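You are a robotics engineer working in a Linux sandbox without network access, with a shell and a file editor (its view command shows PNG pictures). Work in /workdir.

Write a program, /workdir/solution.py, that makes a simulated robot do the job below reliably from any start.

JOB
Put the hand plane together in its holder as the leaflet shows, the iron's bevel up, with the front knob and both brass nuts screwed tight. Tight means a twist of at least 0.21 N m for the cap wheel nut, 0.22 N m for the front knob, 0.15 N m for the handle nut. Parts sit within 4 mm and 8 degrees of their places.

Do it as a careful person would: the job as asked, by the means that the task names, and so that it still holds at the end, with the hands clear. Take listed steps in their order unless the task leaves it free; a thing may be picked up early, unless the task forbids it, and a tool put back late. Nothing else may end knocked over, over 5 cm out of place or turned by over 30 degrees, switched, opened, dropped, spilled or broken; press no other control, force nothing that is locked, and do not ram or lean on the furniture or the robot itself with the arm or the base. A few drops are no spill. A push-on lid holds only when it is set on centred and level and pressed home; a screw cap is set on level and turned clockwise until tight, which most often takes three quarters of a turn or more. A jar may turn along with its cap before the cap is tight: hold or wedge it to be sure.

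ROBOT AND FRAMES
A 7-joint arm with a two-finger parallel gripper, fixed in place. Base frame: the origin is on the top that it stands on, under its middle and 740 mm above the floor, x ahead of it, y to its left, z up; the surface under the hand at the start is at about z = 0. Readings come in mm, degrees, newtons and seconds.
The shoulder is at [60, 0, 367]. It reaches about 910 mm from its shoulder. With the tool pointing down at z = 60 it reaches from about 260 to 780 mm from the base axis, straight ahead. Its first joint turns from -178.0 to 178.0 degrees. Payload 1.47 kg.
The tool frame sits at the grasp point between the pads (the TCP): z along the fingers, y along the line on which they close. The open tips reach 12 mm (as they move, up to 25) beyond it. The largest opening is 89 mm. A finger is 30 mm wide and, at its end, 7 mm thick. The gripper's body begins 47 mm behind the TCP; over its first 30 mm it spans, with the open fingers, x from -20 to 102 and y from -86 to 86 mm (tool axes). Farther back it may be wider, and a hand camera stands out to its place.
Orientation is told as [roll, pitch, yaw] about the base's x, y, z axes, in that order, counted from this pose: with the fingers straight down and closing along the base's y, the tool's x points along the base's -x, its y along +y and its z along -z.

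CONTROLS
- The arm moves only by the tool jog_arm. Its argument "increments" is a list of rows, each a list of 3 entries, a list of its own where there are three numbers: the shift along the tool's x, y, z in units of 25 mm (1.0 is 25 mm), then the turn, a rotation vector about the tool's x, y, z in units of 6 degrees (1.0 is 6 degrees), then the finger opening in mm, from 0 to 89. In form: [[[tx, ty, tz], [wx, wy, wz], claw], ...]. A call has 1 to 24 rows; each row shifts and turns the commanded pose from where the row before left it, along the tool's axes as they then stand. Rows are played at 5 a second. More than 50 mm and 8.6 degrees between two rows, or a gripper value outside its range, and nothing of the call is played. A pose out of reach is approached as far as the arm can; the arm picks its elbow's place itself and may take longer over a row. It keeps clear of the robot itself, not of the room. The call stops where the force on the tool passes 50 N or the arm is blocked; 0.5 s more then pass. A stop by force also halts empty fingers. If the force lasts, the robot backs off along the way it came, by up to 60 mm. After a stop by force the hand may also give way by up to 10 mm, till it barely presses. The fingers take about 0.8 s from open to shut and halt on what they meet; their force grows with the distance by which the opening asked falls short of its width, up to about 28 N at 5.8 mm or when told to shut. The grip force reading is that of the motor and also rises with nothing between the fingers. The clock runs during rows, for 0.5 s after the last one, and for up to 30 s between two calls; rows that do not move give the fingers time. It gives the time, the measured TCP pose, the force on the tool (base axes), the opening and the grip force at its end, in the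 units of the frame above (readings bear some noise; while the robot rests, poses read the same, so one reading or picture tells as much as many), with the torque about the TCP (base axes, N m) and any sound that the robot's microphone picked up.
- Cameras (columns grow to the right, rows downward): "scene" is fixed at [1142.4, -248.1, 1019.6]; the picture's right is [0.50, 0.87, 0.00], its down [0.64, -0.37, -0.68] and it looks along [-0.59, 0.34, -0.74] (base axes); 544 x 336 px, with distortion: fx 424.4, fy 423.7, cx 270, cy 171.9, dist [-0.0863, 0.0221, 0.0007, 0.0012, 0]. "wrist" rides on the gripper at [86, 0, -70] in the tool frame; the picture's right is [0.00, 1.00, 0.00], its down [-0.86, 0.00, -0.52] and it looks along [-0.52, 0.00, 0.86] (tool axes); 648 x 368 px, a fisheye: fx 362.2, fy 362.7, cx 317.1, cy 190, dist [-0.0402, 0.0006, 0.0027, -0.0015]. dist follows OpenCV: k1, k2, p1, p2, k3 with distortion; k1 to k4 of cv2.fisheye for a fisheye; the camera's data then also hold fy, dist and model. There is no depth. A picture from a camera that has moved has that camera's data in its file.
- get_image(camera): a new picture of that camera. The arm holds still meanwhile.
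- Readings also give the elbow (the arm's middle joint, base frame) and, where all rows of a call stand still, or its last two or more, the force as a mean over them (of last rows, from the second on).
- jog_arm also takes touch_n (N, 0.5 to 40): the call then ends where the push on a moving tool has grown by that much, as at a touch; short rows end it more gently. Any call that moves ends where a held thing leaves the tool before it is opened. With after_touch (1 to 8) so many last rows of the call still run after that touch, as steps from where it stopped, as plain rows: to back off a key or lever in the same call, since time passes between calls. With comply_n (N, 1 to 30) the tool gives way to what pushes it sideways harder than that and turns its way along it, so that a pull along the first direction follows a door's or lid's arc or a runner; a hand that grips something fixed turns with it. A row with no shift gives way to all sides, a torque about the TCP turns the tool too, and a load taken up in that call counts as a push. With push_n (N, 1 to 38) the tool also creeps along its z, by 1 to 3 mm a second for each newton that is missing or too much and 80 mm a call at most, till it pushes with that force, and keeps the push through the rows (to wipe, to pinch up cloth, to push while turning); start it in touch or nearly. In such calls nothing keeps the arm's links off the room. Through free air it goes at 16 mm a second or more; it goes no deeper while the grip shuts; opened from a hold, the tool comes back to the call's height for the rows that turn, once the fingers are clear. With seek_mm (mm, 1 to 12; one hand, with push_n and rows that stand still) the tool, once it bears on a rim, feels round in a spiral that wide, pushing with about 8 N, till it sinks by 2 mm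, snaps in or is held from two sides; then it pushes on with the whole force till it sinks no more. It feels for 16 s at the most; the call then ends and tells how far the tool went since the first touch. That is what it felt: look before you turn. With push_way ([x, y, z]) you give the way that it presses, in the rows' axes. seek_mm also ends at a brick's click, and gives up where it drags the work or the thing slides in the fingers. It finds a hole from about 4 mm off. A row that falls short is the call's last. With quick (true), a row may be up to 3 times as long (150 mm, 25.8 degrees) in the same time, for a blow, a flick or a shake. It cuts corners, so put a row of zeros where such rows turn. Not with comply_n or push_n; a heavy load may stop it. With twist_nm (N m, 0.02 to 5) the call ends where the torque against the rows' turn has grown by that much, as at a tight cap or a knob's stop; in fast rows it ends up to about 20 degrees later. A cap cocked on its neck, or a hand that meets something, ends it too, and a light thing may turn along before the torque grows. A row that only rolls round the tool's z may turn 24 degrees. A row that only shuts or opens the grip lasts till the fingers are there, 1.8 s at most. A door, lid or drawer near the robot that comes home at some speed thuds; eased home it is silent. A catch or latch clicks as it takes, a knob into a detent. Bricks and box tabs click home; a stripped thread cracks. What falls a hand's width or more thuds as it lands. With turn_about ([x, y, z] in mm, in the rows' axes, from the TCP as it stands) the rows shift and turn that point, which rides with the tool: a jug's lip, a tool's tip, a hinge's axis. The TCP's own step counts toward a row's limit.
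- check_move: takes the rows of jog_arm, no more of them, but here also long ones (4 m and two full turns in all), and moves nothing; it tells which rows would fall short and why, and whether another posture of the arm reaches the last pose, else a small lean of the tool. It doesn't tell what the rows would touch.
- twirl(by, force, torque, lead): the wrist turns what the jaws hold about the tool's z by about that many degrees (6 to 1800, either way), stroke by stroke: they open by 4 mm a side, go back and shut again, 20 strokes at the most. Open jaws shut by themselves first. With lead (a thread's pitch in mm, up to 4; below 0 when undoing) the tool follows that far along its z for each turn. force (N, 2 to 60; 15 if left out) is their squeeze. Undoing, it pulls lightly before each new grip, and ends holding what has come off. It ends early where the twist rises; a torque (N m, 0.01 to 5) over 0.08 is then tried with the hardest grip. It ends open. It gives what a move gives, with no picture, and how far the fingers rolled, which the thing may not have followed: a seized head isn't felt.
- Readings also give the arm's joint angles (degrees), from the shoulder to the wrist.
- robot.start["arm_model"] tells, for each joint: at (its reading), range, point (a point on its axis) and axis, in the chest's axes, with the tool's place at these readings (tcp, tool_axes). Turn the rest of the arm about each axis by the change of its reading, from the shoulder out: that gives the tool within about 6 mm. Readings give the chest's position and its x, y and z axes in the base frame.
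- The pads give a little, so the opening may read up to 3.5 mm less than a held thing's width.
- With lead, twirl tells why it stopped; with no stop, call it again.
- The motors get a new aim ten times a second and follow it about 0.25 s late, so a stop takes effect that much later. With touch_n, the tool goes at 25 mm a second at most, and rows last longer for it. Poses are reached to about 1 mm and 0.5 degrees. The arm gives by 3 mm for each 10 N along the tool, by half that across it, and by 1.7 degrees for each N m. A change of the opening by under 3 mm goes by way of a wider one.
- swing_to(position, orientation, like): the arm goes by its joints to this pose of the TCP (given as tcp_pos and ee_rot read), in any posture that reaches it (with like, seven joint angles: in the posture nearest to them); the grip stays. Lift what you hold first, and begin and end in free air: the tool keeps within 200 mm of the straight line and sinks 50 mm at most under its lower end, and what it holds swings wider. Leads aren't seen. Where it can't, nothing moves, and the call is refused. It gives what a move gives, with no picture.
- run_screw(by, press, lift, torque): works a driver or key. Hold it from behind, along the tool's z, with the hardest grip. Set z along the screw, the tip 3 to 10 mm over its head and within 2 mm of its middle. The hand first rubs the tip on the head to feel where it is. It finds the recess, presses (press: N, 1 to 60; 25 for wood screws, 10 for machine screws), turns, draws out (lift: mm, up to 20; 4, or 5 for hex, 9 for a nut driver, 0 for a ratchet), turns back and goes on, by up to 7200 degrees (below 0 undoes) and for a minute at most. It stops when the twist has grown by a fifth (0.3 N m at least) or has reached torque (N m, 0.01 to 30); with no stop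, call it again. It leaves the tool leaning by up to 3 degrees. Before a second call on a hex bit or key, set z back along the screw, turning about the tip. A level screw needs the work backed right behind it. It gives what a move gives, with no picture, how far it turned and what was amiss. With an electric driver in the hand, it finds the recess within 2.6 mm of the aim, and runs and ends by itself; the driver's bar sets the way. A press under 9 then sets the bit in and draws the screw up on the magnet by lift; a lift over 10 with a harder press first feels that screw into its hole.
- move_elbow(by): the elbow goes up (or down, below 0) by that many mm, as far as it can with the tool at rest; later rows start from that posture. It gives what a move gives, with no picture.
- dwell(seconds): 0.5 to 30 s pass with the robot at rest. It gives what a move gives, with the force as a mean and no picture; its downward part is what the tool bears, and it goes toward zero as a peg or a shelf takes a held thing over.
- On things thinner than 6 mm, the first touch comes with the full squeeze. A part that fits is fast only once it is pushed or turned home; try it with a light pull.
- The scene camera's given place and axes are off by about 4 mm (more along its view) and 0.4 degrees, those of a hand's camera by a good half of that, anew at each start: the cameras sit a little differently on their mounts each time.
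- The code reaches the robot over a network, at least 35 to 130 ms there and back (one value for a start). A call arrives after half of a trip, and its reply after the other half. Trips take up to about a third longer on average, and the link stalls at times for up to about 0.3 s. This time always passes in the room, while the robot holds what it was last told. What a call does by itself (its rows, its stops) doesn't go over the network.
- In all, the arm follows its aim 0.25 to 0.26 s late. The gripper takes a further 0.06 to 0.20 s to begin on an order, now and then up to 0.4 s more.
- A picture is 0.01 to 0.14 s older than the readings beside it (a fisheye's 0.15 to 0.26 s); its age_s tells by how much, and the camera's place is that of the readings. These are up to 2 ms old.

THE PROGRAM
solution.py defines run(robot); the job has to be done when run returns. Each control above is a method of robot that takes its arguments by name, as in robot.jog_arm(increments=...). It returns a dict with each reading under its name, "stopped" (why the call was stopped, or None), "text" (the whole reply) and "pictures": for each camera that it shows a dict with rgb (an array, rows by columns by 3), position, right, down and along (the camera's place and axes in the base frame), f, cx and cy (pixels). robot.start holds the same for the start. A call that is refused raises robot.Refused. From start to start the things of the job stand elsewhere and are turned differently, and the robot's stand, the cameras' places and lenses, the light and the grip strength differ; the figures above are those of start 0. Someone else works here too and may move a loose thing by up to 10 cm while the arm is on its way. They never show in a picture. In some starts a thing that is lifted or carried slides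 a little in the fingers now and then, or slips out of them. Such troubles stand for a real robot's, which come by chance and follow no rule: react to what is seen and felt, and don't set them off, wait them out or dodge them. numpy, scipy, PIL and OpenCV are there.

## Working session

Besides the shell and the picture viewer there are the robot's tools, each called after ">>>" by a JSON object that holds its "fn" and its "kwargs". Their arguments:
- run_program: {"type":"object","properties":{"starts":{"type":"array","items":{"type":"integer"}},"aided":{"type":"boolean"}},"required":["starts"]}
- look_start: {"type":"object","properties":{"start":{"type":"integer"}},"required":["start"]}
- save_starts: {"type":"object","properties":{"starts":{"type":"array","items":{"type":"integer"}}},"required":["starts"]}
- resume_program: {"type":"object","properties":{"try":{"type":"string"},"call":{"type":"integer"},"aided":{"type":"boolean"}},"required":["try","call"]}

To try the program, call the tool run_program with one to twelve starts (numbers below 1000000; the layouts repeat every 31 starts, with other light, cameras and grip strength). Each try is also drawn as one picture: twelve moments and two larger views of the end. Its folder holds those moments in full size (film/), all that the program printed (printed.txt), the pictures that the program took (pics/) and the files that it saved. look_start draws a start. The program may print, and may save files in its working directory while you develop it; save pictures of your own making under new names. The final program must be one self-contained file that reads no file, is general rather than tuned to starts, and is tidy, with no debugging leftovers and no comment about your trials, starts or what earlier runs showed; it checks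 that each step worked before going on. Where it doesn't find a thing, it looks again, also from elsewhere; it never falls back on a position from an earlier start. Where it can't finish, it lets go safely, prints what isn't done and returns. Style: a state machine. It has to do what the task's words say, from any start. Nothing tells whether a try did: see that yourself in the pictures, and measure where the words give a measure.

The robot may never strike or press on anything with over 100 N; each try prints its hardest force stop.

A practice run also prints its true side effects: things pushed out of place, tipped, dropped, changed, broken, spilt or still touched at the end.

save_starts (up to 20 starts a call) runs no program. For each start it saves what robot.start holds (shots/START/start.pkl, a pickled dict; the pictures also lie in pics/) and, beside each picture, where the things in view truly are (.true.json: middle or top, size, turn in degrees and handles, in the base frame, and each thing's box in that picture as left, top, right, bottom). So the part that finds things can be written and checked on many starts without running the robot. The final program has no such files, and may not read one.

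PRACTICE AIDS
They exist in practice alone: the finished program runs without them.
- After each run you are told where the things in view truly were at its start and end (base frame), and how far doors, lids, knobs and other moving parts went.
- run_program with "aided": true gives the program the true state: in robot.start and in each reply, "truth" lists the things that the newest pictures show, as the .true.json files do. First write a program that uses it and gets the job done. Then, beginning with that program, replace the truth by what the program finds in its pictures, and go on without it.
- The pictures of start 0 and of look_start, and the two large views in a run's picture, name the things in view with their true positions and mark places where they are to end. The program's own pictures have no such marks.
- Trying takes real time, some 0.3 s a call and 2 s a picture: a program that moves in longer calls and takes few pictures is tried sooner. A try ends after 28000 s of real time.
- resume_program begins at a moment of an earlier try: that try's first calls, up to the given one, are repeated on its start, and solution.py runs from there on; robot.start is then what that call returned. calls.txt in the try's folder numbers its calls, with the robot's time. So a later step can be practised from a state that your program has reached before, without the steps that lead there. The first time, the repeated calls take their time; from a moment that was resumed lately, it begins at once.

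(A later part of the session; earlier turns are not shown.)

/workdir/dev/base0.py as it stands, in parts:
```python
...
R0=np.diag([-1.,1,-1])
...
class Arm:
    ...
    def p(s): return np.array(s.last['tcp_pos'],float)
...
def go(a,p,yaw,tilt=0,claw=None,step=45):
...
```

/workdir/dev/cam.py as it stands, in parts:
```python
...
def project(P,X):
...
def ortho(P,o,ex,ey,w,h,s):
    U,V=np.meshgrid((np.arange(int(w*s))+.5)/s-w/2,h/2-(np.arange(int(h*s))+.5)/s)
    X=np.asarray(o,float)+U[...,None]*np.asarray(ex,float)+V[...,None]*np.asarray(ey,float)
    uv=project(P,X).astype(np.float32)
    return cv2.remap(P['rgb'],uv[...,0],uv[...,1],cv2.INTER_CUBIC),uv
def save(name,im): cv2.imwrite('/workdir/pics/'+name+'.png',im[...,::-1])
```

```bash
cd /workdir/dev; python3 -c "
from cam import *
ps=pickle.load(open('../runs/005_start0/mypics.pkl','rb'))
D={p['tag']:p for p in ps}
def grid(im,s,w,h,st=10):
    im=np.clip(255*(im/255.)**0.55,0,255).astype(np.uint8).copy()
    for x in range(-int(w/2/st)*st,int(w/2)+1,st):
        u=int((x+w/2)*s); cv2.line(im,(u,0),(u,10),(255,0,0),1)
        if x%(2*st)==0: cv2.putText(im,str(x),(u-10,22),0,0.4,(255,0,0),1)
    for y in range(-int(h/2/st)*st,int(h/2)+1,st):
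        v=int((h/2-y)*s); cv2.line(im,(0,v),(10,v),(255,0,0),1); cv2.putText(im,str(y),(12,v+4),0,0.4,(255,0,0),1)
    return im
a=[grid(ortho(D[t],[450,350,14],[1,0,0],[0,1,0],360,120,4.5)[0],4.5,360,120) for t in ('front490','side430')]
a+=[grid(ortho(D['side430'],[450,y,30],[1,0,0],[0,0,1],360,70,4.5)[0],4.5,360,70) for y in (350,319)]
save('o',np.vstack(a))
"
```

```text
(no output)
```

View /workdir/pics/o.png

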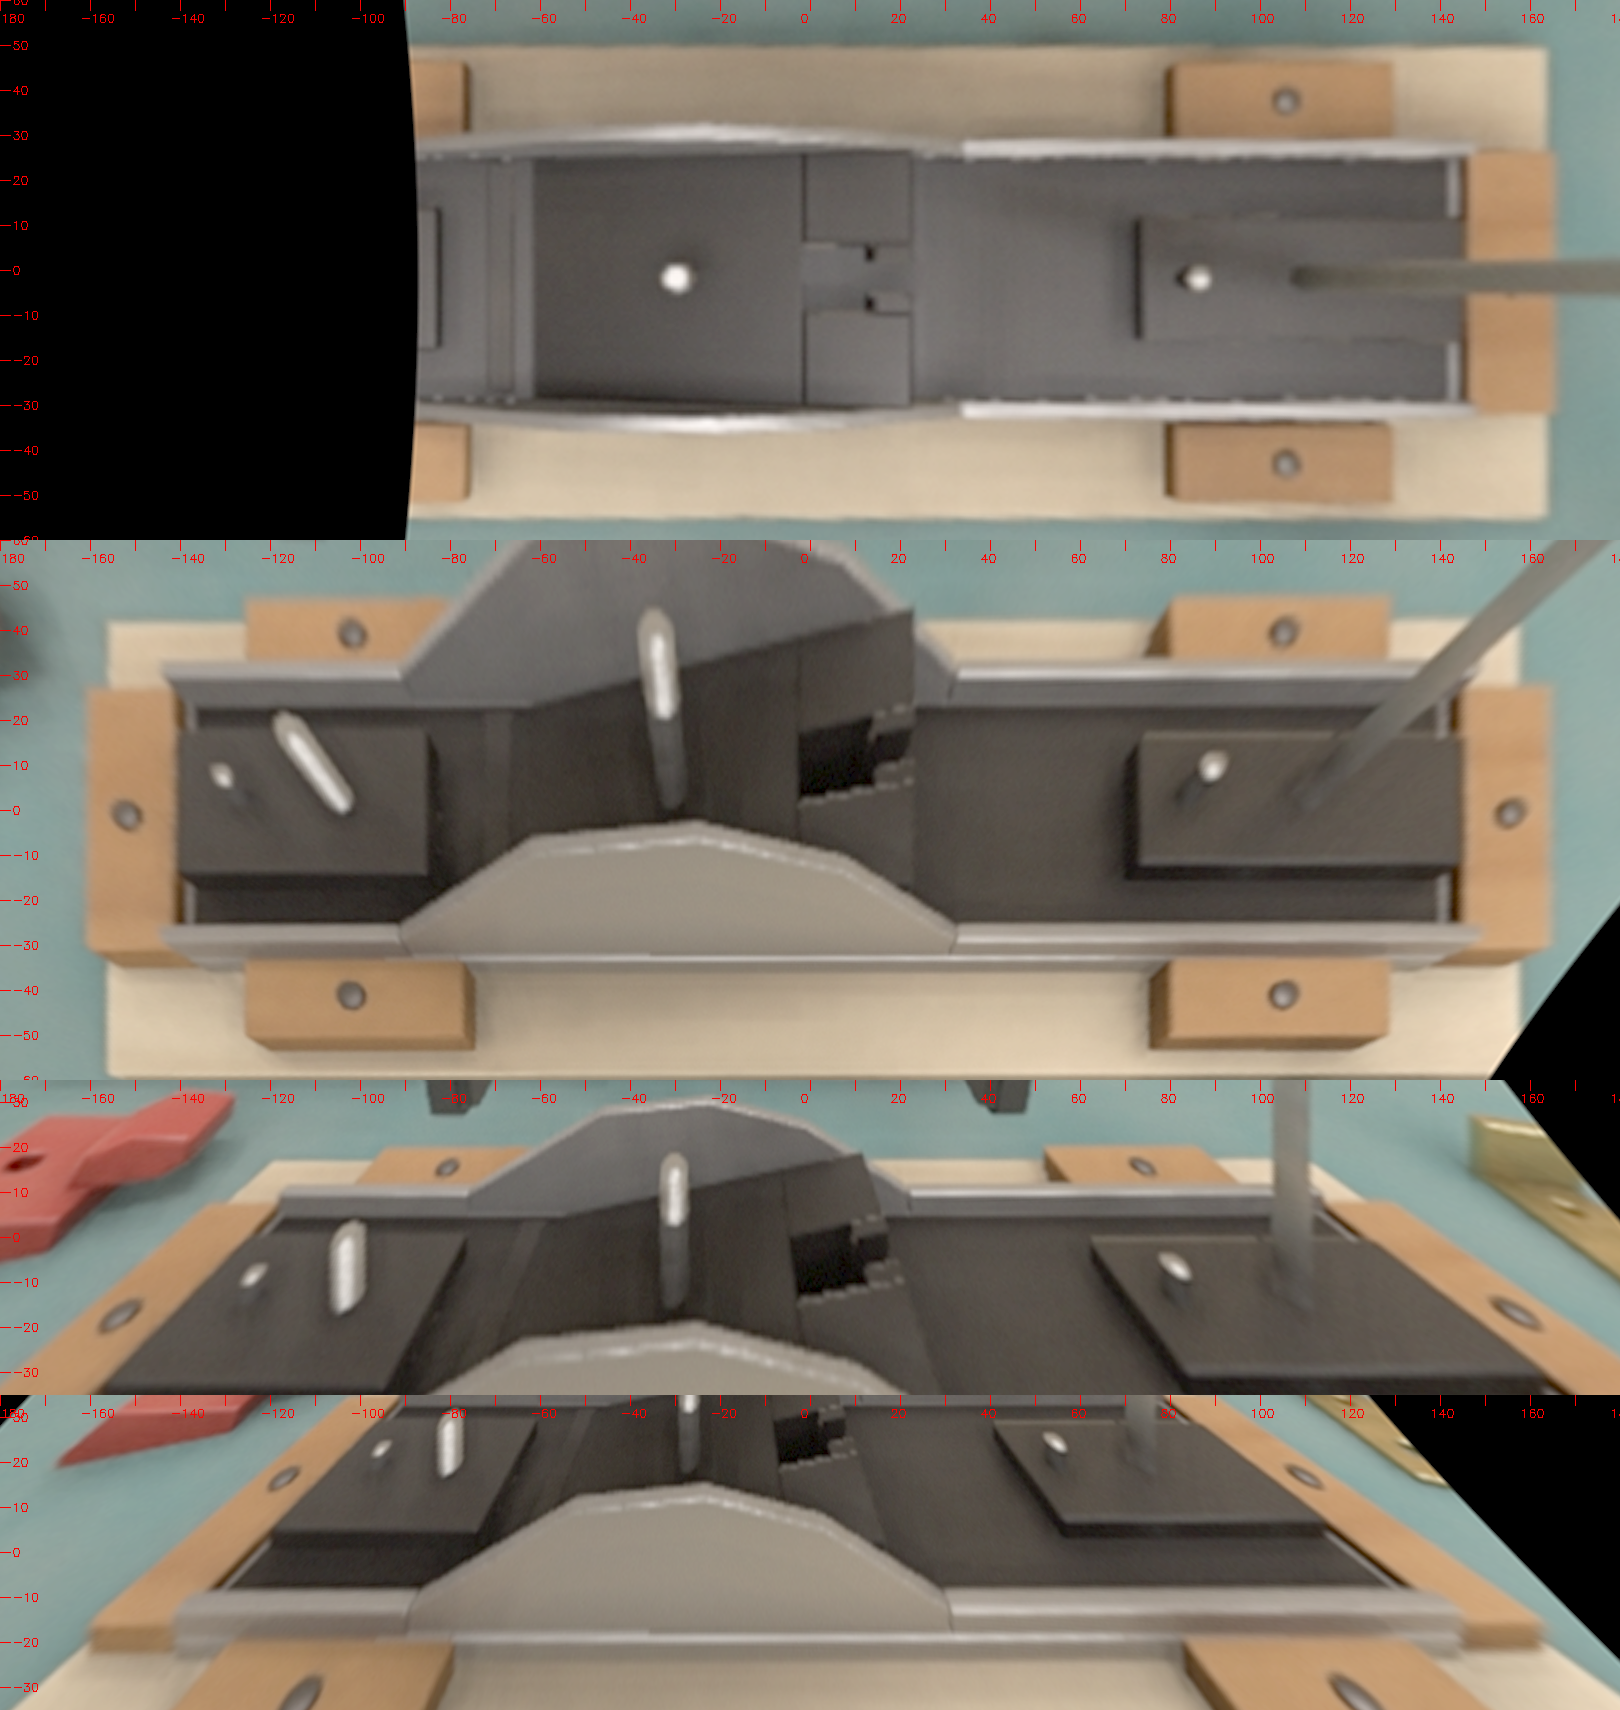

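```bash
cd /workdir/dev; cat > ba.py <<'EOF'
from cam import *
from scipy.optimize import least_squares
from scipy.spatial.transform import Rotation as Rot
import sys
ps=pickle.load(open('../runs/005_start0/mypics.pkl','rb'))
V=[p for p in ps if p['tag'][:3] in('sid','top','rea','rod','fro') and 'knob' not in p['tag']]
S0=np.array([[-103,-40,14],[-103,40,14],[103,-40,14],[103,40,14],[-153,0,14],[153,0,14]],float)+[451,350,0]
def detect(P,X):
    uv=project(P,X)
    if not(12<uv[0]<636 and 12<uv[1]<356): return
    s=8;im,_=ortho(P,X,[1,0,0],[0,1,0],24,24,s); im=im.astype(np.float32)+4
    c=im[...,2]/im[...,0]
    yy,xx=np.mgrid[-56:57,-56:57]/s; r=np.hypot(xx,yy)
    k=(r<3.1)/np.sum(r<3.1)-((r>3.6)&(r<5.5))/np.sum((r>3.6)&(r<5.5))
    f=cv2.filter2D(c,-1,k.astype(np.float32))[48:-48,48:-48]
    j,i=np.unravel_index(f.argmax(),f.shape)
    if f[j,i]<0.15: return
    cx,cy=i+48,j+48
    g=im[...,0]
    for it in range(3):
        yy,xx=np.mgrid[:192,:192]; r=np.hypot(xx-cx,yy-cy)/s
        ring=(r>4.6)&(r<6); 
        d=im[...,0]-im[...,2]*1.1; bg=np.median(d[ring])
        w=np.clip((bg-d)/bg*1.4-0.2,0,1)*(r<5)
        cx,cy=(w*xx).sum()/w.sum(),(w*yy).sum()/w.sum()
    return project(P,X+[(cx+.5)/s-12,12-(cy+.5)/s,0]),w.sum()/s/s
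obs=[]
for P in V:
    for k,X in enumerate(S0):
        o=detect(P,X)
        if o and 22<o[1]<50: obs.append((P,k,o[0],o[1]))
print(len(obs),np.round([o[3] for o in obs]))
def corr(P,c):
    A=np.array([P['right'],P['down'],P['along']]).T
    B=A@Rot.from_rotvec(np.radians(c[3:6])).as_matrix()
    Q=dict(P); Q['position']=P['position']+A@c[:3]; Q['right'],Q['down'],Q['along']=B.T
    if len(c)>6: Q['f']=P['f']*(1+c[6]/100);Q['fy']=P['fy']*(1+c[6]/100);Q['cx']=P['cx']+c[7];Q['cy']=P['cy']+c[8]
    return Q
for n in (0,9,6):
    def res(x):
        S=x[:18].reshape(6,3); c=x[18:] if n else np.zeros(6)
        return np.concatenate([project(corr(P,c),S[k])-uv for P,k,uv,_ in obs])
    r=least_squares(res,np.r_[S0.ravel(),np.zeros(n)],loss='soft_l1',f_scale=0.5)
    e=r.fun.reshape(-1,2); print(n,'rms',np.sqrt((e**2).mean()),np.median(np.hypot(*e.T)),'cam',np.round(r.x[18:],2)); print(np.round(r.x[:18].reshape(6,3)-[450,350,0],2).tolist())
    if n: print('sd',np.round(np.sqrt(np.diag(np.linalg.inv(r.jac.T@r.jac)))[18:]*0.3,2))
for P in V: print(P['tag'],[(k,*np.round(e[i],1).tolist()) for i,(Q,k,_,_) in enumerate(obs) if Q is P])
pickle.dump([corr(P,r.x[18:]) for P in ps],open('cal005.pkl','wb'))
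print([np.round(P['R'].T@(P['position']-P['tcp']),2).tolist() for P in ps[::8]])
print([np.round(P['R'].T@(P['along']),4).tolist() for P in ps[::8]])
EOF
python3 ba.py
```

```text
53 [31. 31. 30. 30. 30. 30. 31. 29. 30. 27. 30. 26. 30. 27. 30. 29. 28. 29.
 30. 28. 28. 24. 26. 24. 27. 27. 28. 28. 28. 28. 28. 28. 30. 28. 29. 29.
 28. 26. 26. 25. 26. 26. 26. 26. 25. 27. 23. 22. 28. 28. 29. 30. 28.]
0 rms 1.2052380698198704 1.2407998802471545 cam []
[[-102.99, -41.34, 14.2], [-102.88, 38.39, 14.36], [105.55, -41.42, 14.68], [105.67, 38.68, 14.55], [-153.12, -1.3, 14.25], [155.93, -1.16, 14.68]]
9 rms 0.22532139215908056 0.23856235908213905 cam [-0.18 -1.25 -4.97 -0.35  0.19  0.02  0.67  0.05  0.56]
[[-103.71, -42.7, 14.03], [-103.62, 38.78, 14.2], [106.4, -42.66, 14.2], [106.4, 38.78, 14.45], [-154.68, -1.78, 13.98], [157.16, -1.76, 14.22]]
sd [0.17 0.23 0.56 0.13 0.28 0.03 0.23 1.7  0.88]
6 rms 0.2443893308386911 0.2857944366691476 cam [-0.18 -1.24 -3.42 -0.25  0.18  0.03]
[[-103.67, -42.63, 14.05], [-103.59, 38.74, 14.21], [106.35, -42.62, 14.24], [106.42, 38.78, 14.43], [-154.6, -1.8, 14.08], [157.17, -1.79, 14.29]]
sd [0.17 0.22 0.17 0.06 0.05 0.03]
side330 [(0, -0.0, -0.4), (1, -0.0, -0.5), (4, -0.0, -0.4)]
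side380 [(0, -0.0, 0.1), (1, -0.2, 0.0), (4, -0.1, 0.4)]
side430 [(0, -0.0, 0.3), (1, 0.0, -0.2), (2, 0.1, 0.2), (3, 0.1, 0.0), (4, -0.2, 0.2), (5, 0.1, 0.1)]
side480 [(0, -0.4, -0.1), (1, -0.3, -0.3), (2, -0.1, 0.0), (3, -0.2, -0.1), (4, -0.5, -0.2), (5, 0.0, -0.1)]
side530 [(2, -0.5, -0.2), (3, -0.5, -0.1), (5, -0.4, -0.2)]
top530 [(2, -0.1, 0.2), (3, -0.1, 0.3), (5, -0.2, 0.2)]
top480 [(2, 0.1, -0.2), (3, 0.2, -0.5)]
top430 [(0, -0.4, 0.2), (1, -0.2, 0.3)]
top380 [(0, 0.1, 0.0), (1, -0.1, 0.2), (4, 0.0, 0.1)]
top330 [(0, 0.3, 0.1), (1, -0.0, -0.3), (4, 0.1, 0.2)]
rear350 [(0, 0.0, 0.0), (1, 0.1, 0.4), (4, -0.1, 0.2)]
rear430 [(0, 0.0, -0.1), (1, 0.5, 0.1), (4, 0.2, 0.0)]
rear500 [(2, 0.2, 0.1), (3, 0.3, 0.2), (5, 0.0, 0.1)]
rod [(5, -0.1, 0.1)]
front570 [(2, 0.0, -0.5), (3, 0.5, -0.4)]
front490 [(2, 0.5, -0.3), (3, 0.3, -0.3)]
front430 [(0, 0.1, -0.3), (1, 0.1, -0.1)]
front350 [(0, -0.1, 0.2), (1, 0.7, 0.3), (4, -0.0, -0.0)]
[[83.91, 1.41, -70.1], [87.5, -0.93, -70.33], [86.35, 1.7, -69.69], [84.71, -1.8, -70.35], [87.64, -0.63, -70.93], [83.87, 0.23, -70.97], [83.76, 0.7, -69.98]]
[[-0.517, 0.0002, 0.856], [-0.5173, -0.0011, 0.8558], [-0.5157, -0.0001, 0.8568], [-0.5175, 0.0001, 0.8556], [-0.5164, -0.0015, 0.8563], [-0.5179, 0.0006, 0.8554], [-0.5171, 0.0002, 0.856]]
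```

```bash
cd /workdir/dev; python3 -c "
from cam import *
from scipy.spatial.transform import Rotation as Rot
ps=pickle.load(open('../runs/005_start0/mypics.pkl','rb'))
A=np.vstack([np.hstack([P['R'],np.eye(3)]) for P in ps]); y=np.concatenate([P['position']-P['tcp'] for P in ps])
x=np.linalg.lstsq(A,y,rcond=None)[0]; print(x); e=(A@x-y).reshape(-1,3); print(e.std(0)); print(np.round(np.linalg.norm(e,axis=1),1))
Rs=Rot.from_matrix([P['R'].T@np.array([P['right'],P['down'],P['along']]).T for P in ps]); m=Rs.mean(); print(np.round(m.as_matrix(),4)); print(np.degrees((m.inv()*Rs).as_rotvec()).std(0))
print([(P['tag'],t['centre'][:2]) for P in ps for t in P['truth'] if t['name']=='plane body' and t['centre'][0]!=450][:2])
import pickle
for s in range(0,31,3):
    d=pickle.load(open(f'../shots/{s}/start.pkl','rb')); W=d['pictures']['wrist']; print(s,np.round(W['position']-d['tcp_pos']-[-86,0,70],1),W['along'],W['right'],W['cx'],W['cy'],W['dist'][0],d['pictures']['scene']['f'])
"
cat > e3.py <<'EOF'
def run(robot):
    a=Arm(robot)
    o=robot.get_image(camera='wrist'); print(o.keys(), o['text'])
    go(a,[430,230,120],0)
    def st(d,w=(0,0,0),n=0,**k):
        a.last=robot.jog_arm(increments=[[[float(x)/25 for x in d],[float(x)/6 for x in w],89]]+[[[0,0,0],[0,0,0],89]]*n,**k)
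    p0=a.p; c=np.zeros(3)
    def show(tag): print(tag,np.round(c,1),'err',np.round(R0@(a.p-p0)-c,1),a.last['ee_rot'],a.last['joint angles'])
    for ax in range(3):
        for sg in (1,-1):
            for i in range(8):
                d=np.zeros(3); d[ax]=0.5*sg; c+=d; st(d); show('s')
    for d in ([0,0,-10],[0,0,10],[0,0,-10],[0.3,0,10],[0,0,-10],[0.3,0,10],[0,0,-10],[0,0.3,10],[0,0,-10],[0,0.3,10],[0,0,-3],[0,0,3],[0,0,3],[0,0,3],[0,0,3],[0,0,3]):
        c+=d; st(d,n=2); show('v')
EOF
cat base0.py e3.py > ../solution.py
```

```text
[ 8.56614502e+01  1.79129013e-02 -7.02937425e+01  1.14185248e+00
 -1.79988871e+00 -1.70923476e-01]
[0.16337193 0.12464634 0.17968739]
[0.2 0.3 0.2 0.1 0.4 0.3 0.1 0.1 0.3 0.3 0.3 0.2 0.2 0.2 0.2 0.2 0.3 0.3
 0.3 0.3 0.1 0.4 0.3 0.4 0.2 0.4 0.2 0.3 0.3 0.1 0.2 0.1 0.1 0.4 0.3 0.2
 0.3 0.2 0.5 0.2 0.3 0.2 0.4 0.3 0.2 0.3 0.2 0.2 0.1]
[[-3.000e-04 -8.558e-01 -5.173e-01]
 [ 1.000e+00 -2.000e-04 -1.000e-04]
 [-0.000e+00 -5.173e-01  8.558e-01]]
[0.05853204 0.04122667 0.03818822]
[('side530', [451.0, 351.0]), ('top530', [451.0, 351.0])]
0 [ 1.6 -1.6  0.1] [ 5.179e-01 -7.000e-04 -8.555e-01] [ 1.2e-03  1.0e+00 -1.0e-04] 317.1 190.0 -0.0402 424.4
3 [1.3 1.8 0.2] [ 5.185e-01 -1.000e-04 -8.550e-01] [-6.e-04  1.e+00 -6.e-04] 317.1 190.0 -0.0402 351.5
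6 [-1.2  0.4  0.2] [ 5.189e-01  3.000e-04 -8.548e-01] [8.e-04 1.e+00 8.e-04] 317.1 190.0 -0.0402 333.6
9 [0.8 2.  0.3] [ 0.5162  0.001  -0.8565] [-3.e-04  1.e+00  1.e-03] 317.1 190.0 -0.0402 390.7
12 [-0.4 -1.5  0.3] [ 0.5178 -0.0019 -0.8555] [ 3.0e-04  1.0e+00 -2.1e-03] 317.1 190.0 -0.0402 424.4
15 [ 0.3 -1.8  0.3] [ 5.175e-01 -3.000e-04 -8.557e-01] [ 7.e-04  1.e+00 -0.e+00] 317.1 190.0 -0.0402 343.3
18 [ 1.2 -2.   0.3] [ 0.5177 -0.0011 -0.8556] [-3.0e-04  1.0e+00 -1.4e-03] 317.1 190.0 -0.0402 411.4
21 [ 2.3 -0.4  0.2] [ 5.185e-01  3.000e-04 -8.551e-01] [-1.e-03  1.e+00 -2.e-04] 317.1 190.0 -0.0402 337.3
24 [ 1.9 -0.2  0.2] [ 5.180e-01 -8.000e-04 -8.553e-01] [ 1.e-03  1.e+00 -3.e-04] 317.1 190.0 -0.0402 424.4
27 [1.  1.4 0.4] [ 5.17e-01  4.00e-04 -8.56e-01] [2.e-04 1.e+00 6.e-04] 317.1 190.0 -0.0402 424.4
30 [-1.1 -1.4  0.2] [ 5.169e-01  5.000e-04 -8.560e-01] [-6.e-04  1.e+00  3.e-04] 317.1 190.0 -0.0402 424.4
```

>>> {"fn": "run_program", "kwargs": {"starts": [0]}}

```text
start 0: the program ran to its end; ended at 59 s after 66 calls; force stops 0; side effects: none; picture: runs/006_start0/film.png
truly, at the start (base frame, mm): depth adjuster middle [305.0, 146.0, 10.0], turned 123.0 degrees; plane iron middle [171.0, 269.0, 16.0], turned 17.0 degrees; lever cap middle [225.0, 397.0, 10.0], turned 16.0 degrees; mouth lever middle [678.0, 380.0, 10.0], turned -108.0 degrees; plane handle middle [574.0, 255.0, 50.0], turned 17.0 degrees; cap wheel nut middle [456.0, 242.0, 14.0], turned -107.0 degrees; front knob middle [669.0, 253.0, 27.0], turned -23.0 degrees; handle nut middle [720.0, 257.0, 8.0], turned 0.0 degrees; plane body middle [450.0, 350.0, 67.0], turned 0.0 degrees; leaflet middle [347.0, 551.0, 133.0], turned -1.0 degrees; iron rest middle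 [172.0, 269.0, 7.0], turned 17.0 degrees
truly, at the end (base frame, mm): depth adjuster middle [305.0, 146.0, 10.0], turned 123.0 degrees; plane iron middle [171.0, 269.0, 16.0], turned 17.0 degrees; lever cap middle [225.0, 397.0, 10.0], turned 16.0 degrees; mouth lever middle [678.0, 380.0, 10.0], turned -108.0 degrees; plane handle middle [574.0, 255.0, 50.0], turned 17.0 degrees; cap wheel nut middle [456.0, 242.0, 14.0], turned -107.0 degrees; front knob middle [669.0, 253.0, 27.0], turned -23.0 degrees; handle nut middle [720.0, 257.0, 8.0], turned 0.0 degrees; plane body middle [450.0, 350.0, 67.0], turned 0.0 degrees; leaflet middle [347.0, 551.0, 133.0], turned -1.0 degrees
16.8, 4.4, 136.1, -2.8, 27.2, -146.1]
s [0. 0. 4.] err [ 1.  -1.3 -0.4] [0.0, 0.0, 0.0] [27.2, 16.9, 4.4, 136.1, -2.8, 27.0, -146.1]
s [0.  0.  3.5] err [ 1.  -1.3 -1.2] [0.0, 0.0, 0.0] [27.2, 16.8, 4.4, 136.1, -2.8, 27.2, -146.1]
s [0. 0. 3.] err [ 0.9 -1.3 -0.7] [0.0, 0.0, 0.0] [27.2, 16.8, 4.4, 136.1, -2.8, 27.2, -146.1]
s [0.  0.  2.5] err [ 1.1 -1.2 -0.9] [0.0, 0.0, 0.0] [27.2, 16.6, 4.4, 136.1, -2.7, 27.4, -146.1]
s [0. 0. 2.] err [ 1.1 -1.2 -0.3] [0.0, 0.0, 0.0] [27.2, 16.6, 4.4, 136.1, -2.7, 27.4, -146.1]
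s [0.  0.  1.5] err [ 1.2 -1.2 -1. ] [0.0, 0.0, 0.0] [27.2, 16.5, 4.4, 136.1, -2.7, 27.5, -146.1]
s [0. 0. 1.] err [ 1.2 -1.2 -0.5] [0.0, 0.0, 0.0] [27.2, 16.5, 4.4, 136.1, -2.7, 27.5, -146.1]
s [0.  0.  0.5] err [ 1.  -1.4 -1.1] [0.0, 0.0, 0.0] [27.1, 16.3, 4.5, 136.1, -2.7, 27.6, -146.1]
s [0. 0. 0.] err [ 1.1 -1.  -1.4] [0.0, 0.0, 0.0] [27.1, 16.1, 4.5, 136.1, -2.7, 27.8, -146.2]
v [  0.   0. -10.] err [ 1.2 -1.2 -0.8] [0.0, 0.0, 0.0] [26.9, 14.6, 4.8, 136.2, -2.4, 29.3, -146.3]
v [0. 0. 0.] err [ 1.4 -1.3 -1.6] [0.0, 0.0, 0.0] [26.9, 16.0, 4.7, 136.2, -2.8, 27.8, -146.0]
v [  0.   0. -10.] err [ 1.9 -1.4 -1.3] [0.0, 0.0, 0.0] [26.7, 14.5, 5.0, 136.3, -2.5, 29.3, -146.2]
v [0.3 0.  0. ] err [ 1.8 -1.2 -0.4] [0.0, 0.0, 0.0] [26.8, 16.2, 4.9, 136.3, -2.9, 27.6, -145.9]
v [  0.3   0.  -10. ] err [ 1.4 -1.4 -0.6] [0.0, 0.0, 0.0] [26.5, 14.6, 5.2, 136.2, -2.7, 29.2, -146.1]
v [0.6 0.  0. ] err [ 1.9 -1.2 -0.5] [0.0, 0.0, 0.0] [26.6, 16.1, 5.1, 136.4, -3.1, 27.6, -145.8]
v [  0.6   0.  -10. ] err [ 1.5 -0.9  0.4] [0.0, 0.0, 0.0] [26.4, 14.8, 5.4, 136.2, -2.8, 29.1, -145.9]
v [0.6 0.3 0. ] err [ 1.4  0.2 -0.4] [0.0, 0.0, 0.0] [26.6, 16.4, 5.3, 136.1, -3.2, 27.6, -145.5]
v [  0.6   0.3 -10. ] err [ 1.6 -0.5  0. ] [0.0, 0.0, 0.0] [26.2, 14.7, 5.6, 136.2, -2.9, 29.2, -145.8]
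v [0.6 0.6 0. ] err [ 0.5 -0.9 -0.6] [0.0, 0.0, 0.0] [26.2, 16.4, 5.5, 136.0, -3.3, 27.7, -145.6]
v [ 0.6  0.6 -3. ] err [ 0.8 -0.7 -0.4] [0.0, 0.0, 0.0] [26.2, 15.9, 5.5, 136.0, -3.2, 28.2, -145.6]
v [0.6 0.6 0. ] err [ 1.5 -0.5 -1.4] [0.0, 0.0, 0.0] [26.3, 16.2, 5.6, 136.1, -3.3, 27.8, -145.5]
v [0.6 0.6 3. ] err [ 1.9 -1.4 -1. ] [0.0, 0.0, 0.0] [26.2, 16.6, 5.5, 136.3, -3.4, 27.2, -145.4]
v [0.6 0.6 6. ] err [ 1.9 -1.1 -0.8] [0.0, 0.0, 0.0] [26.2, 17.1, 5.5, 136.3, -3.6, 26.7, -145.3]
v [0.6 0.6 9. ] err [ 1.8 -1.1 -1.1] [0.0, 0.0, 0.0] [28.9, 17.5, 2.9, 136.3, -2.0, 26.3, -146.5]
v [ 0.6  0.6 12. ] err [ 1.7 -1.3 -1.1] [0.0, 0.0, 0.0] [28.9, 18.0, 2.9, 136.2, -2.1, 25.8, -146.4]
```

```bash
cd /workdir; head -48 runs/006_start0/printed.txt | cut -c1-250
```

```text
dict_keys(['stopped', 'text', 'taken', 'pictures']) taken
s [0.5 0.  0. ] err [-0.5  0.1 -0.1] [0.0, 0.0, 0.0] [27.5, 16.5, 4.2, 135.8, -2.6, 27.7, -146.2]
s [1. 0. 0.] err [ 0.7 -0.6 -0.8] [0.0, 0.0, 0.0] [27.5, 16.2, 4.3, 136.2, -2.5, 27.7, -146.1]
s [1.5 0.  0. ] err [ 0.3 -0.6 -0.7] [0.0, 0.0, 0.0] [27.5, 16.2, 4.2, 136.2, -2.6, 27.7, -146.1]
s [2. 0. 0.] err [ 1.2 -1.  -0.6] [0.0, 0.0, 0.0] [27.5, 16.0, 4.3, 136.5, -2.6, 27.6, -146.1]
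s [2.5 0.  0. ] err [ 0.  -0.7 -0.5] [0.0, 0.0, 0.0] [27.5, 16.1, 4.3, 136.3, -2.6, 27.6, -146.1]
s [3. 0. 0.] err [ 0.9 -1.  -0.5] [0.0, 0.0, 0.0] [27.5, 15.9, 4.3, 136.6, -2.6, 27.5, -146.0]
s [3.5 0.  0. ] err [ 1.4 -0.5 -0.6] [0.0, 0.0, 0.0] [27.6, 15.9, 4.4, 136.7, -2.6, 27.4, -145.9]
s [4. 0. 0.] err [ 0.9 -0.6 -0.7] [0.0, 0.0, 0.0] [27.6, 15.9, 4.3, 136.7, -2.6, 27.4, -145.9]
s [3.5 0.  0. ] err [ 1.4 -0.6 -0.6] [0.0, 0.0, 0.0] [27.6, 15.9, 4.3, 136.7, -2.6, 27.4, -145.9]
s [3. 0. 0.] err [ 1.9 -0.6 -0.7] [0.0, 0.0, 0.0] [27.6, 15.9, 4.3, 136.7, -2.6, 27.4, -145.9]
s [2.5 0.  0. ] err [ 1.4 -1.3 -0.5] [0.0, 0.0, 0.0] [27.5, 16.0, 4.3, 136.6, -2.6, 27.5, -146.0]
s [2. 0. 0.] err [ 1.5 -0.4 -0.4] [0.0, 0.0, 0.0] [27.6, 16.1, 4.3, 136.4, -2.6, 27.5, -145.9]
s [1.5 0.  0. ] err [ 0.9 -1.1 -1.3] [0.0, 0.0, 0.0] [27.4, 16.0, 4.3, 136.4, -2.6, 27.7, -146.1]
s [1. 0. 0.] err [ 1.7 -0.8 -0.1] [0.0, 0.0, 0.0] [27.4, 16.2, 4.3, 136.3, -2.6, 27.6, -146.1]
s [0.5 0.  0. ] err [ 2.1 -0.7 -0.3] [0.0, 0.0, 0.0] [27.4, 16.2, 4.3, 136.3, -2.6, 27.6, -146.1]
s [0. 0. 0.] err [ 2.6 -0.8 -0.2] [0.0, 0.0, 0.0] [27.4, 16.2, 4.3, 136.3, -2.6, 27.6, -146.1]
s [0.  0.5 0. ] err [ 2.  -0.5 -0.2] [0.0, 0.0, 0.0] [27.5, 16.3, 4.3, 136.2, -2.6, 27.6, -146.0]
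s [0. 1. 0.] err [ 2.  -1.1 -0.2] [0.0, 0.0, 0.0] [27.5, 16.3, 4.3, 136.2, -2.6, 27.6, -146.0]
s [0.  1.5 0. ] err [ 1.6 -0.5 -1.3] [0.0, 0.0, 0.0] [27.5, 16.2, 4.4, 136.0, -2.6, 27.8, -145.9]
s [0. 2. 0.] err [ 1.7 -1.  -1.2] [0.0, 0.0, 0.0] [27.5, 16.2, 4.4, 136.0, -2.6, 27.8, -145.9]
s [0.  2.5 0. ] err [ 1.1 -0.6 -1.3] [0.0, 0.0, 0.0] [27.6, 16.4, 4.4, 135.8, -2.6, 27.9, -145.8]
s [0. 3. 0.] err [ 0.5 -0.7 -1.2] [0.0, 0.0, -0.1] [27.6, 16.5, 4.4, 135.6, -2.7, 27.9, -145.8]
s [0.  3.5 0. ] err [ 0.9 -0.7 -1.2] [0.0, 0.0, -0.1] [27.6, 16.5, 4.4, 135.7, -2.7, 27.9, -145.7]
s [0. 4. 0.] err [ 0.9 -1.5 -1.1] [0.0, 0.0, 0.0] [27.6, 16.5, 4.4, 135.7, -2.7, 27.9, -145.7]
s [0.  3.5 0. ] err [ 0.9 -1.  -1.1] [0.0, 0.0, 0.0] [27.6, 16.5, 4.4, 135.7, -2.7, 27.9, -145.7]
s [0. 3. 0.] err [ 0.9 -0.4 -1.1] [0.0, 0.0, 0.0] [27.6, 16.5, 4.4, 135.7, -2.7, 27.9, -145.7]
s [0.  2.5 0. ] err [ 0.9  0.  -1.1] [0.0, 0.0, 0.0] [27.6, 16.5, 4.4, 135.7, -2.7, 27.9, -145.7]
s [0. 2. 0.] err [ 1.2 -0.8 -0.8] [0.0, 0.0, 0.0] [27.5, 16.4, 4.4, 135.8, -2.7, 27.8, -145.9]
s [0.  1.5 0. ] err [ 1.  -0.4 -0.7] [0.0, 0.0, 0.0] [27.5, 16.4, 4.4, 135.8, -2.7, 27.8, -145.9]
s [0. 1. 0.] err [ 1.5 -0.9 -0.6] [0.0, 0.0, 0.0] [27.4, 16.3, 4.4, 136.0, -2.7, 27.8, -146.0]
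s [0.  0.5 0. ] err [ 0.6 -0.9 -1. ] [0.0, 0.0, 0.0] [27.3, 16.4, 4.4, 135.9, -2.6, 27.8, -146.1]
s [0. 0. 0.] err [ 1.  -1.3 -0.6] [0.0, 0.0, 0.0] [27.2, 16.3, 4.4, 136.1, -2.6, 27.7, -146.2]
s [0.  0.  0.5] err [ 0.9 -1.2 -1.2] [0.0, 0.0, 0.0] [27.2, 16.3, 4.4, 136.1, -2.6, 27.7, -146.2]
s [0. 0. 1.] err [ 0.9 -1.3 -0.6] [0.0, 0.0, 0.0] [27.2, 16.4, 4.4, 136.1, -2.7, 27.5, -146.2]
s [0.  0.  1.5] err [ 0.9 -1.3 -1.2] [0.0, 0.0, 0.0] [27.2, 16.4, 4.4, 136.1, -2.7, 27.5, -146.2]
s [0. 0. 2.] err [ 0.9 -1.3 -1.6] [0.0, 0.0, 0.0] [27.2, 16.4, 4.4, 136.1, -2.7, 27.5, -146.2]
s [0.  0.  2.5] err [ 0.9 -1.1 -1.2] [0.0, 0.0, 0.0] [27.2, 16.6, 4.4, 136.1, -2.7, 27.4, -146.1]
s [0. 0. 3.] err [ 1.1 -1.2 -0.4] [0.0, 0.0, 0.0] [27.2, 16.8, 4.4, 136.1, -2.8, 27.2, -146.1]
s [0.  0.  3.5] err [ 1.  -1.2 -1. ] [0.0, 0.0, 0.0] [27.2, 16.8, 4.4, 136.1, -2.8, 27.2, -146.1]
s [0. 0. 4.] err [ 1.  -1.3 -0.4] [0.0, 0.0, 0.0] [27.2, 16.9, 4.4, 136.1, -2.8, 27.0, -146.1]
s [0.  0.  3.5] err [ 1.  -1.3 -1.2] [0.0, 0.0, 0.0] [27.2, 16.8, 4.4, 136.1, -2.8, 27.2, -146.1]
s [0. 0. 3.] err [ 0.9 -1.3 -0.7] [0.0, 0.0, 0.0] [27.2, 16.8, 4.4, 136.1, -2.8, 27.2, -146.1]
s [0.  0.  2.5] err [ 1.1 -1.2 -0.9] [0.0, 0.0, 0.0] [27.2, 16.6, 4.4, 136.1, -2.7, 27.4, -146.1]
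s [0. 0. 2.] err [ 1.1 -1.2 -0.3] [0.0, 0.0, 0.0] [27.2, 16.6, 4.4, 136.1, -2.7, 27.4, -146.1]
s [0.  0.  1.5] err [ 1.2 -1.2 -1. ] [0.0, 0.0, 0.0] [27.2, 16.5, 4.4, 136.1, -2.7, 27.5, -146.1]
s [0. 0. 1.] err [ 1.2 -1.2 -0.5] [0.0, 0.0, 0.0] [27.2, 16.5, 4.4, 136.1, -2.7, 27.5, -146.1]
s [0.  0.  0.5] err [ 1.  -1.4 -1.1] [0.0, 0.0, 0.0] [27.1, 16.3, 4.5, 136.1, -2.7, 27.6, -146.1]
```

```bash
cd /workdir
cd dev; cat >> cam.py <<'EOF'
def bright(im,g=0.55): return np.clip(255*(im/255.)**g,0,255).astype(np.uint8).copy()
def og(P,o,ex,ey,x0,x1,y0,y1,s,st=5,g=0.55,lines=False):
    ex=np.array(ex,float);ey=np.array(ey,float)
    im=bright(ortho(P,np.array(o,float)+ex*(x0+x1)/2+ey*(y0+y1)/2,ex,ey,x1-x0,y1-y0,s)[0],g)
    for x in range(int(np.ceil(x0/st))*st,int(x1)+1,st):
        u=int(round((x-x0)*s-.5)); cv2.line(im,(u,0),(u,8),(255,0,0),1)
        if x%(2*st)==0: cv2.putText(im,str(x),(u-10,20),0,0.4,(255,0,0),1)
        for y in range(int(np.ceil(y0/st))*st,int(y1)+1,st):
            v=int(round((y1-y)*s-.5)); cv2.circle(im,(u,v),1 if x%10==0 and y%10==0 else 0,(0,255,255) if x%10 or y%10 else (255,0,0),-1)
    for y in range(int(np.ceil(y0/st))*st,int(y1)+1,st):
        v=int(round((y1-y)*s-.5)); cv2.line(im,(0,v),(8,v),(255,0,0),1)
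        if y%(2*st)==0: cv2.putText(im,str(y),(10,v+4),0,0.4,(255,0,0),1)
    return im
def sheet(rows,name):
    R=[]
    for r in rows:
        h=max(i.shape[0] for i in r); R.append(np.hstack([np.pad(i,((0,h-i.shape[0]+3),(0,3),(0,0))) for i in r]))
    w=max(r.shape[1] for r in R); M=np.vstack([np.pad(r,((0,0),(0,w-r.shape[1]),(0,0))) for r in R]); save(name,M); print(M.shape)
EOF
python3 -c "
from cam import *
D={p['tag']:p for p in pickle.load(open('cal005.pkl','rb'))}
o=np.array([451.37,348.07,0]);X,Y,Z=np.eye(3)
r1=[og(D['side330'],o,X,Z,-140,-80,5,45,8),og(D['side430'],o,X,Z,-45,30,10,55,8),og(D['side530'],o,X,Z,70,120,5,45,8)]
r2=[og(D['side430'],o-Y*31,X,Z,-100,50,0,50,6),og(D['side430'],o+Y*27,X,Z,-70,30,5,55,6)]
r3=[og(D['top430'],o+Z*27,X,Y,-10,35,-32,32,8,g=.45),og(D['top480'],o+Z*27,X,Y,-10,35,-32,32,8,g=.45),og(D['top330'],o+Z*16,X,Y,-150,-80,-32,32,8),og(D['rod'],o,X,Z,95,120,90,135,10)]
sheet([r1,r2,r3],'o')
"
```

```text
(1181, 1542, 3)
```

View /workdir/pics/o.png

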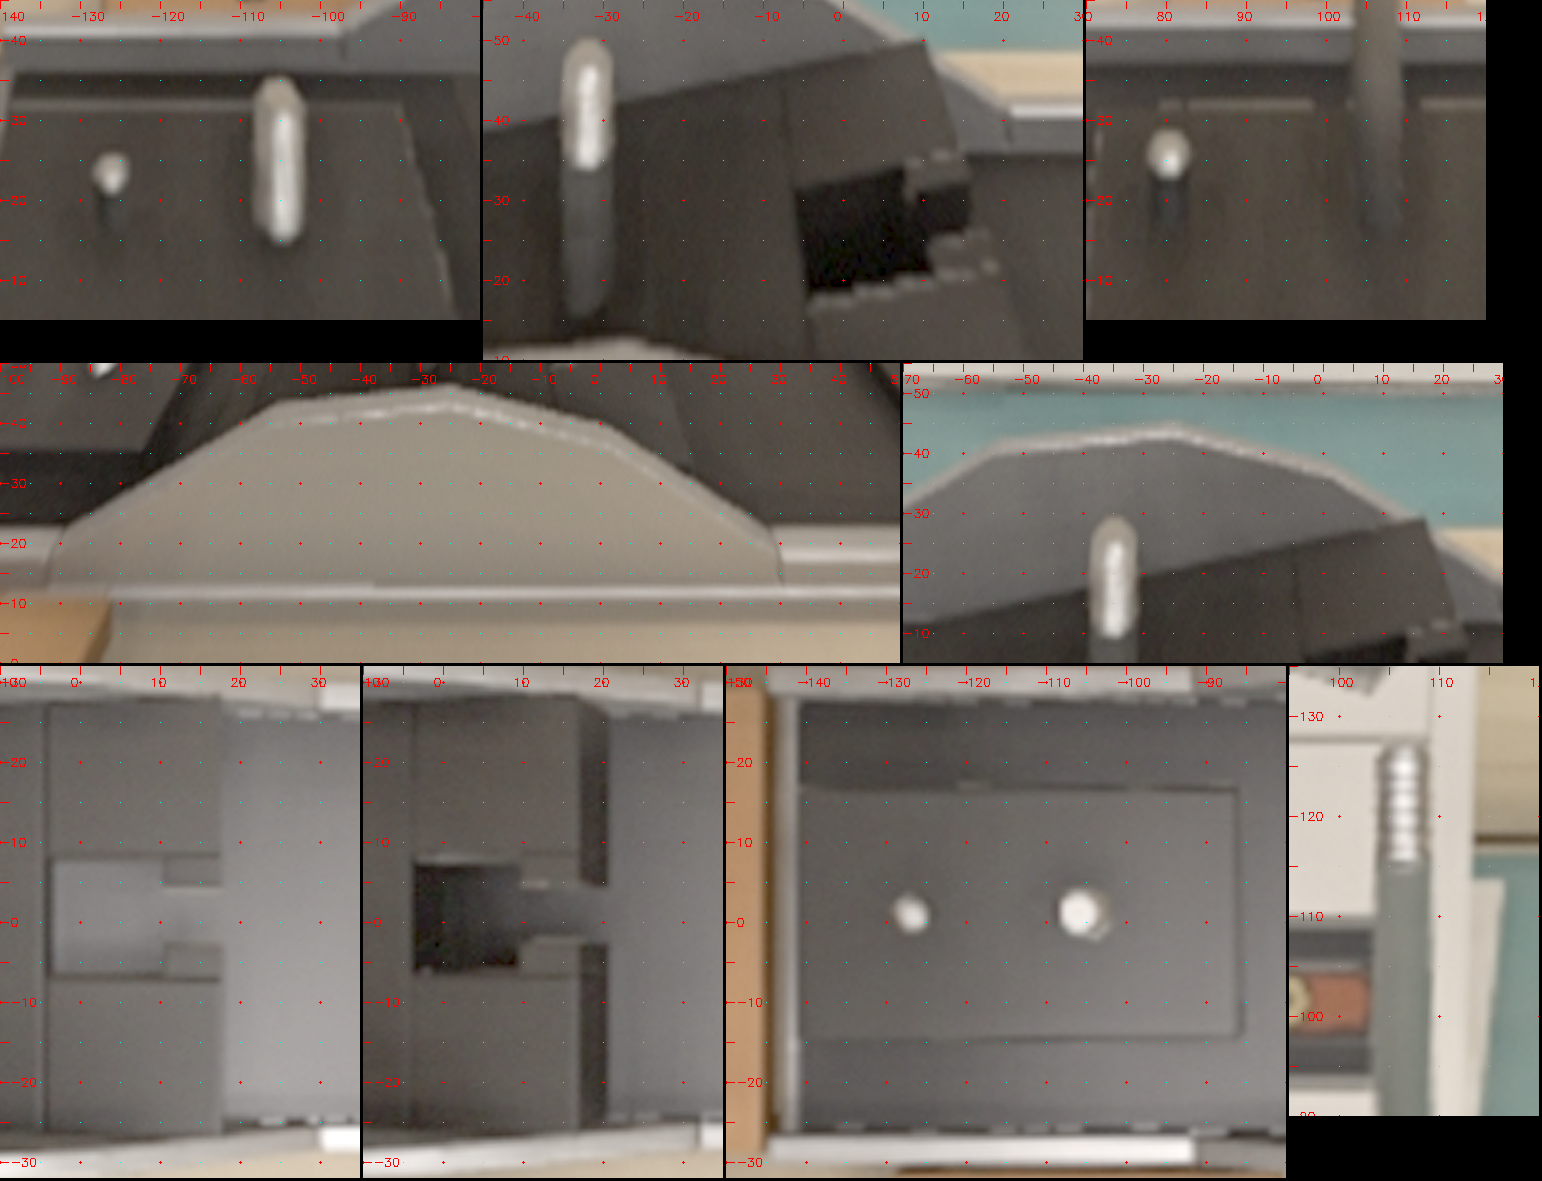

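```bash
cd /workdir/dev; python3 -c "
from cam import *
import json
D={p['tag']:p for p in pickle.load(open('cal005.pkl','rb'))}
T={t['name']:t for t in json.load(open('../shots/0/pics/000_scene.true.json'))['things']}
def fr(n):
    t=T[n];a=np.radians(t['yaw']);return np.array([t['centre'][0]+1.3,t['centre'][1]-1.9,0]),np.array([np.cos(a),np.sin(a),0]),np.array([-np.sin(a),np.cos(a),0]),np.array([0,0,1.])
n='depth adjuster';o,X,Y,Z=fr(n)
r1=[og(D[n+'0'],o+Z*9,X,Y,-40,40,-15,15,7),og(D[n+'1'],o,X,Z,-40,40,-5,30,7),og(D[n+'2'],o-X*27,Y,Z,-15,15,-5,30,7)]
n='plane iron';o,X,Y,Z=fr(n)
r2=[og(D[n+'0'],o+Z*19,X,Y,-60,60,-30,30,6),og(D[n+'2'],o+Z*19,X,Y,-60,60,-30,30,6)]
r2b=[og(D[n+'1'],o-Y*25.5,X,Z,-60,60,5,30,6),og(D[n+'1'],o+Z*19,X,Y,-60,60,-30,30,4)]
n='lever cap';o,X,Y,Z=fr(n)
r3=[og(D[n+'0'],o+Z*12,X,Y,-40,45,-27,27,6),og(D[n+'1'],o-Y*22,X,Z,-40,45,-5,45,6),og(D[n+'1'],o-Y*11,X,Z,-40,45,-5,45,6)]
n='mouth lever';o,X,Y,Z=fr(n)
r4=[og(D[n+'2'],o+Z*3,X,Y,-30,30,-15,15,8),og(D[n+'1'],o+Y*11,X,Z,-30,30,-5,30,8),og(D[n+'1'],o+Z*3,X,Y,-30,30,-15,15,8)]
sheet([r1,r2,r2b,r3,r4],'o')
"
```

```text
(1464, 1539, 3)
```

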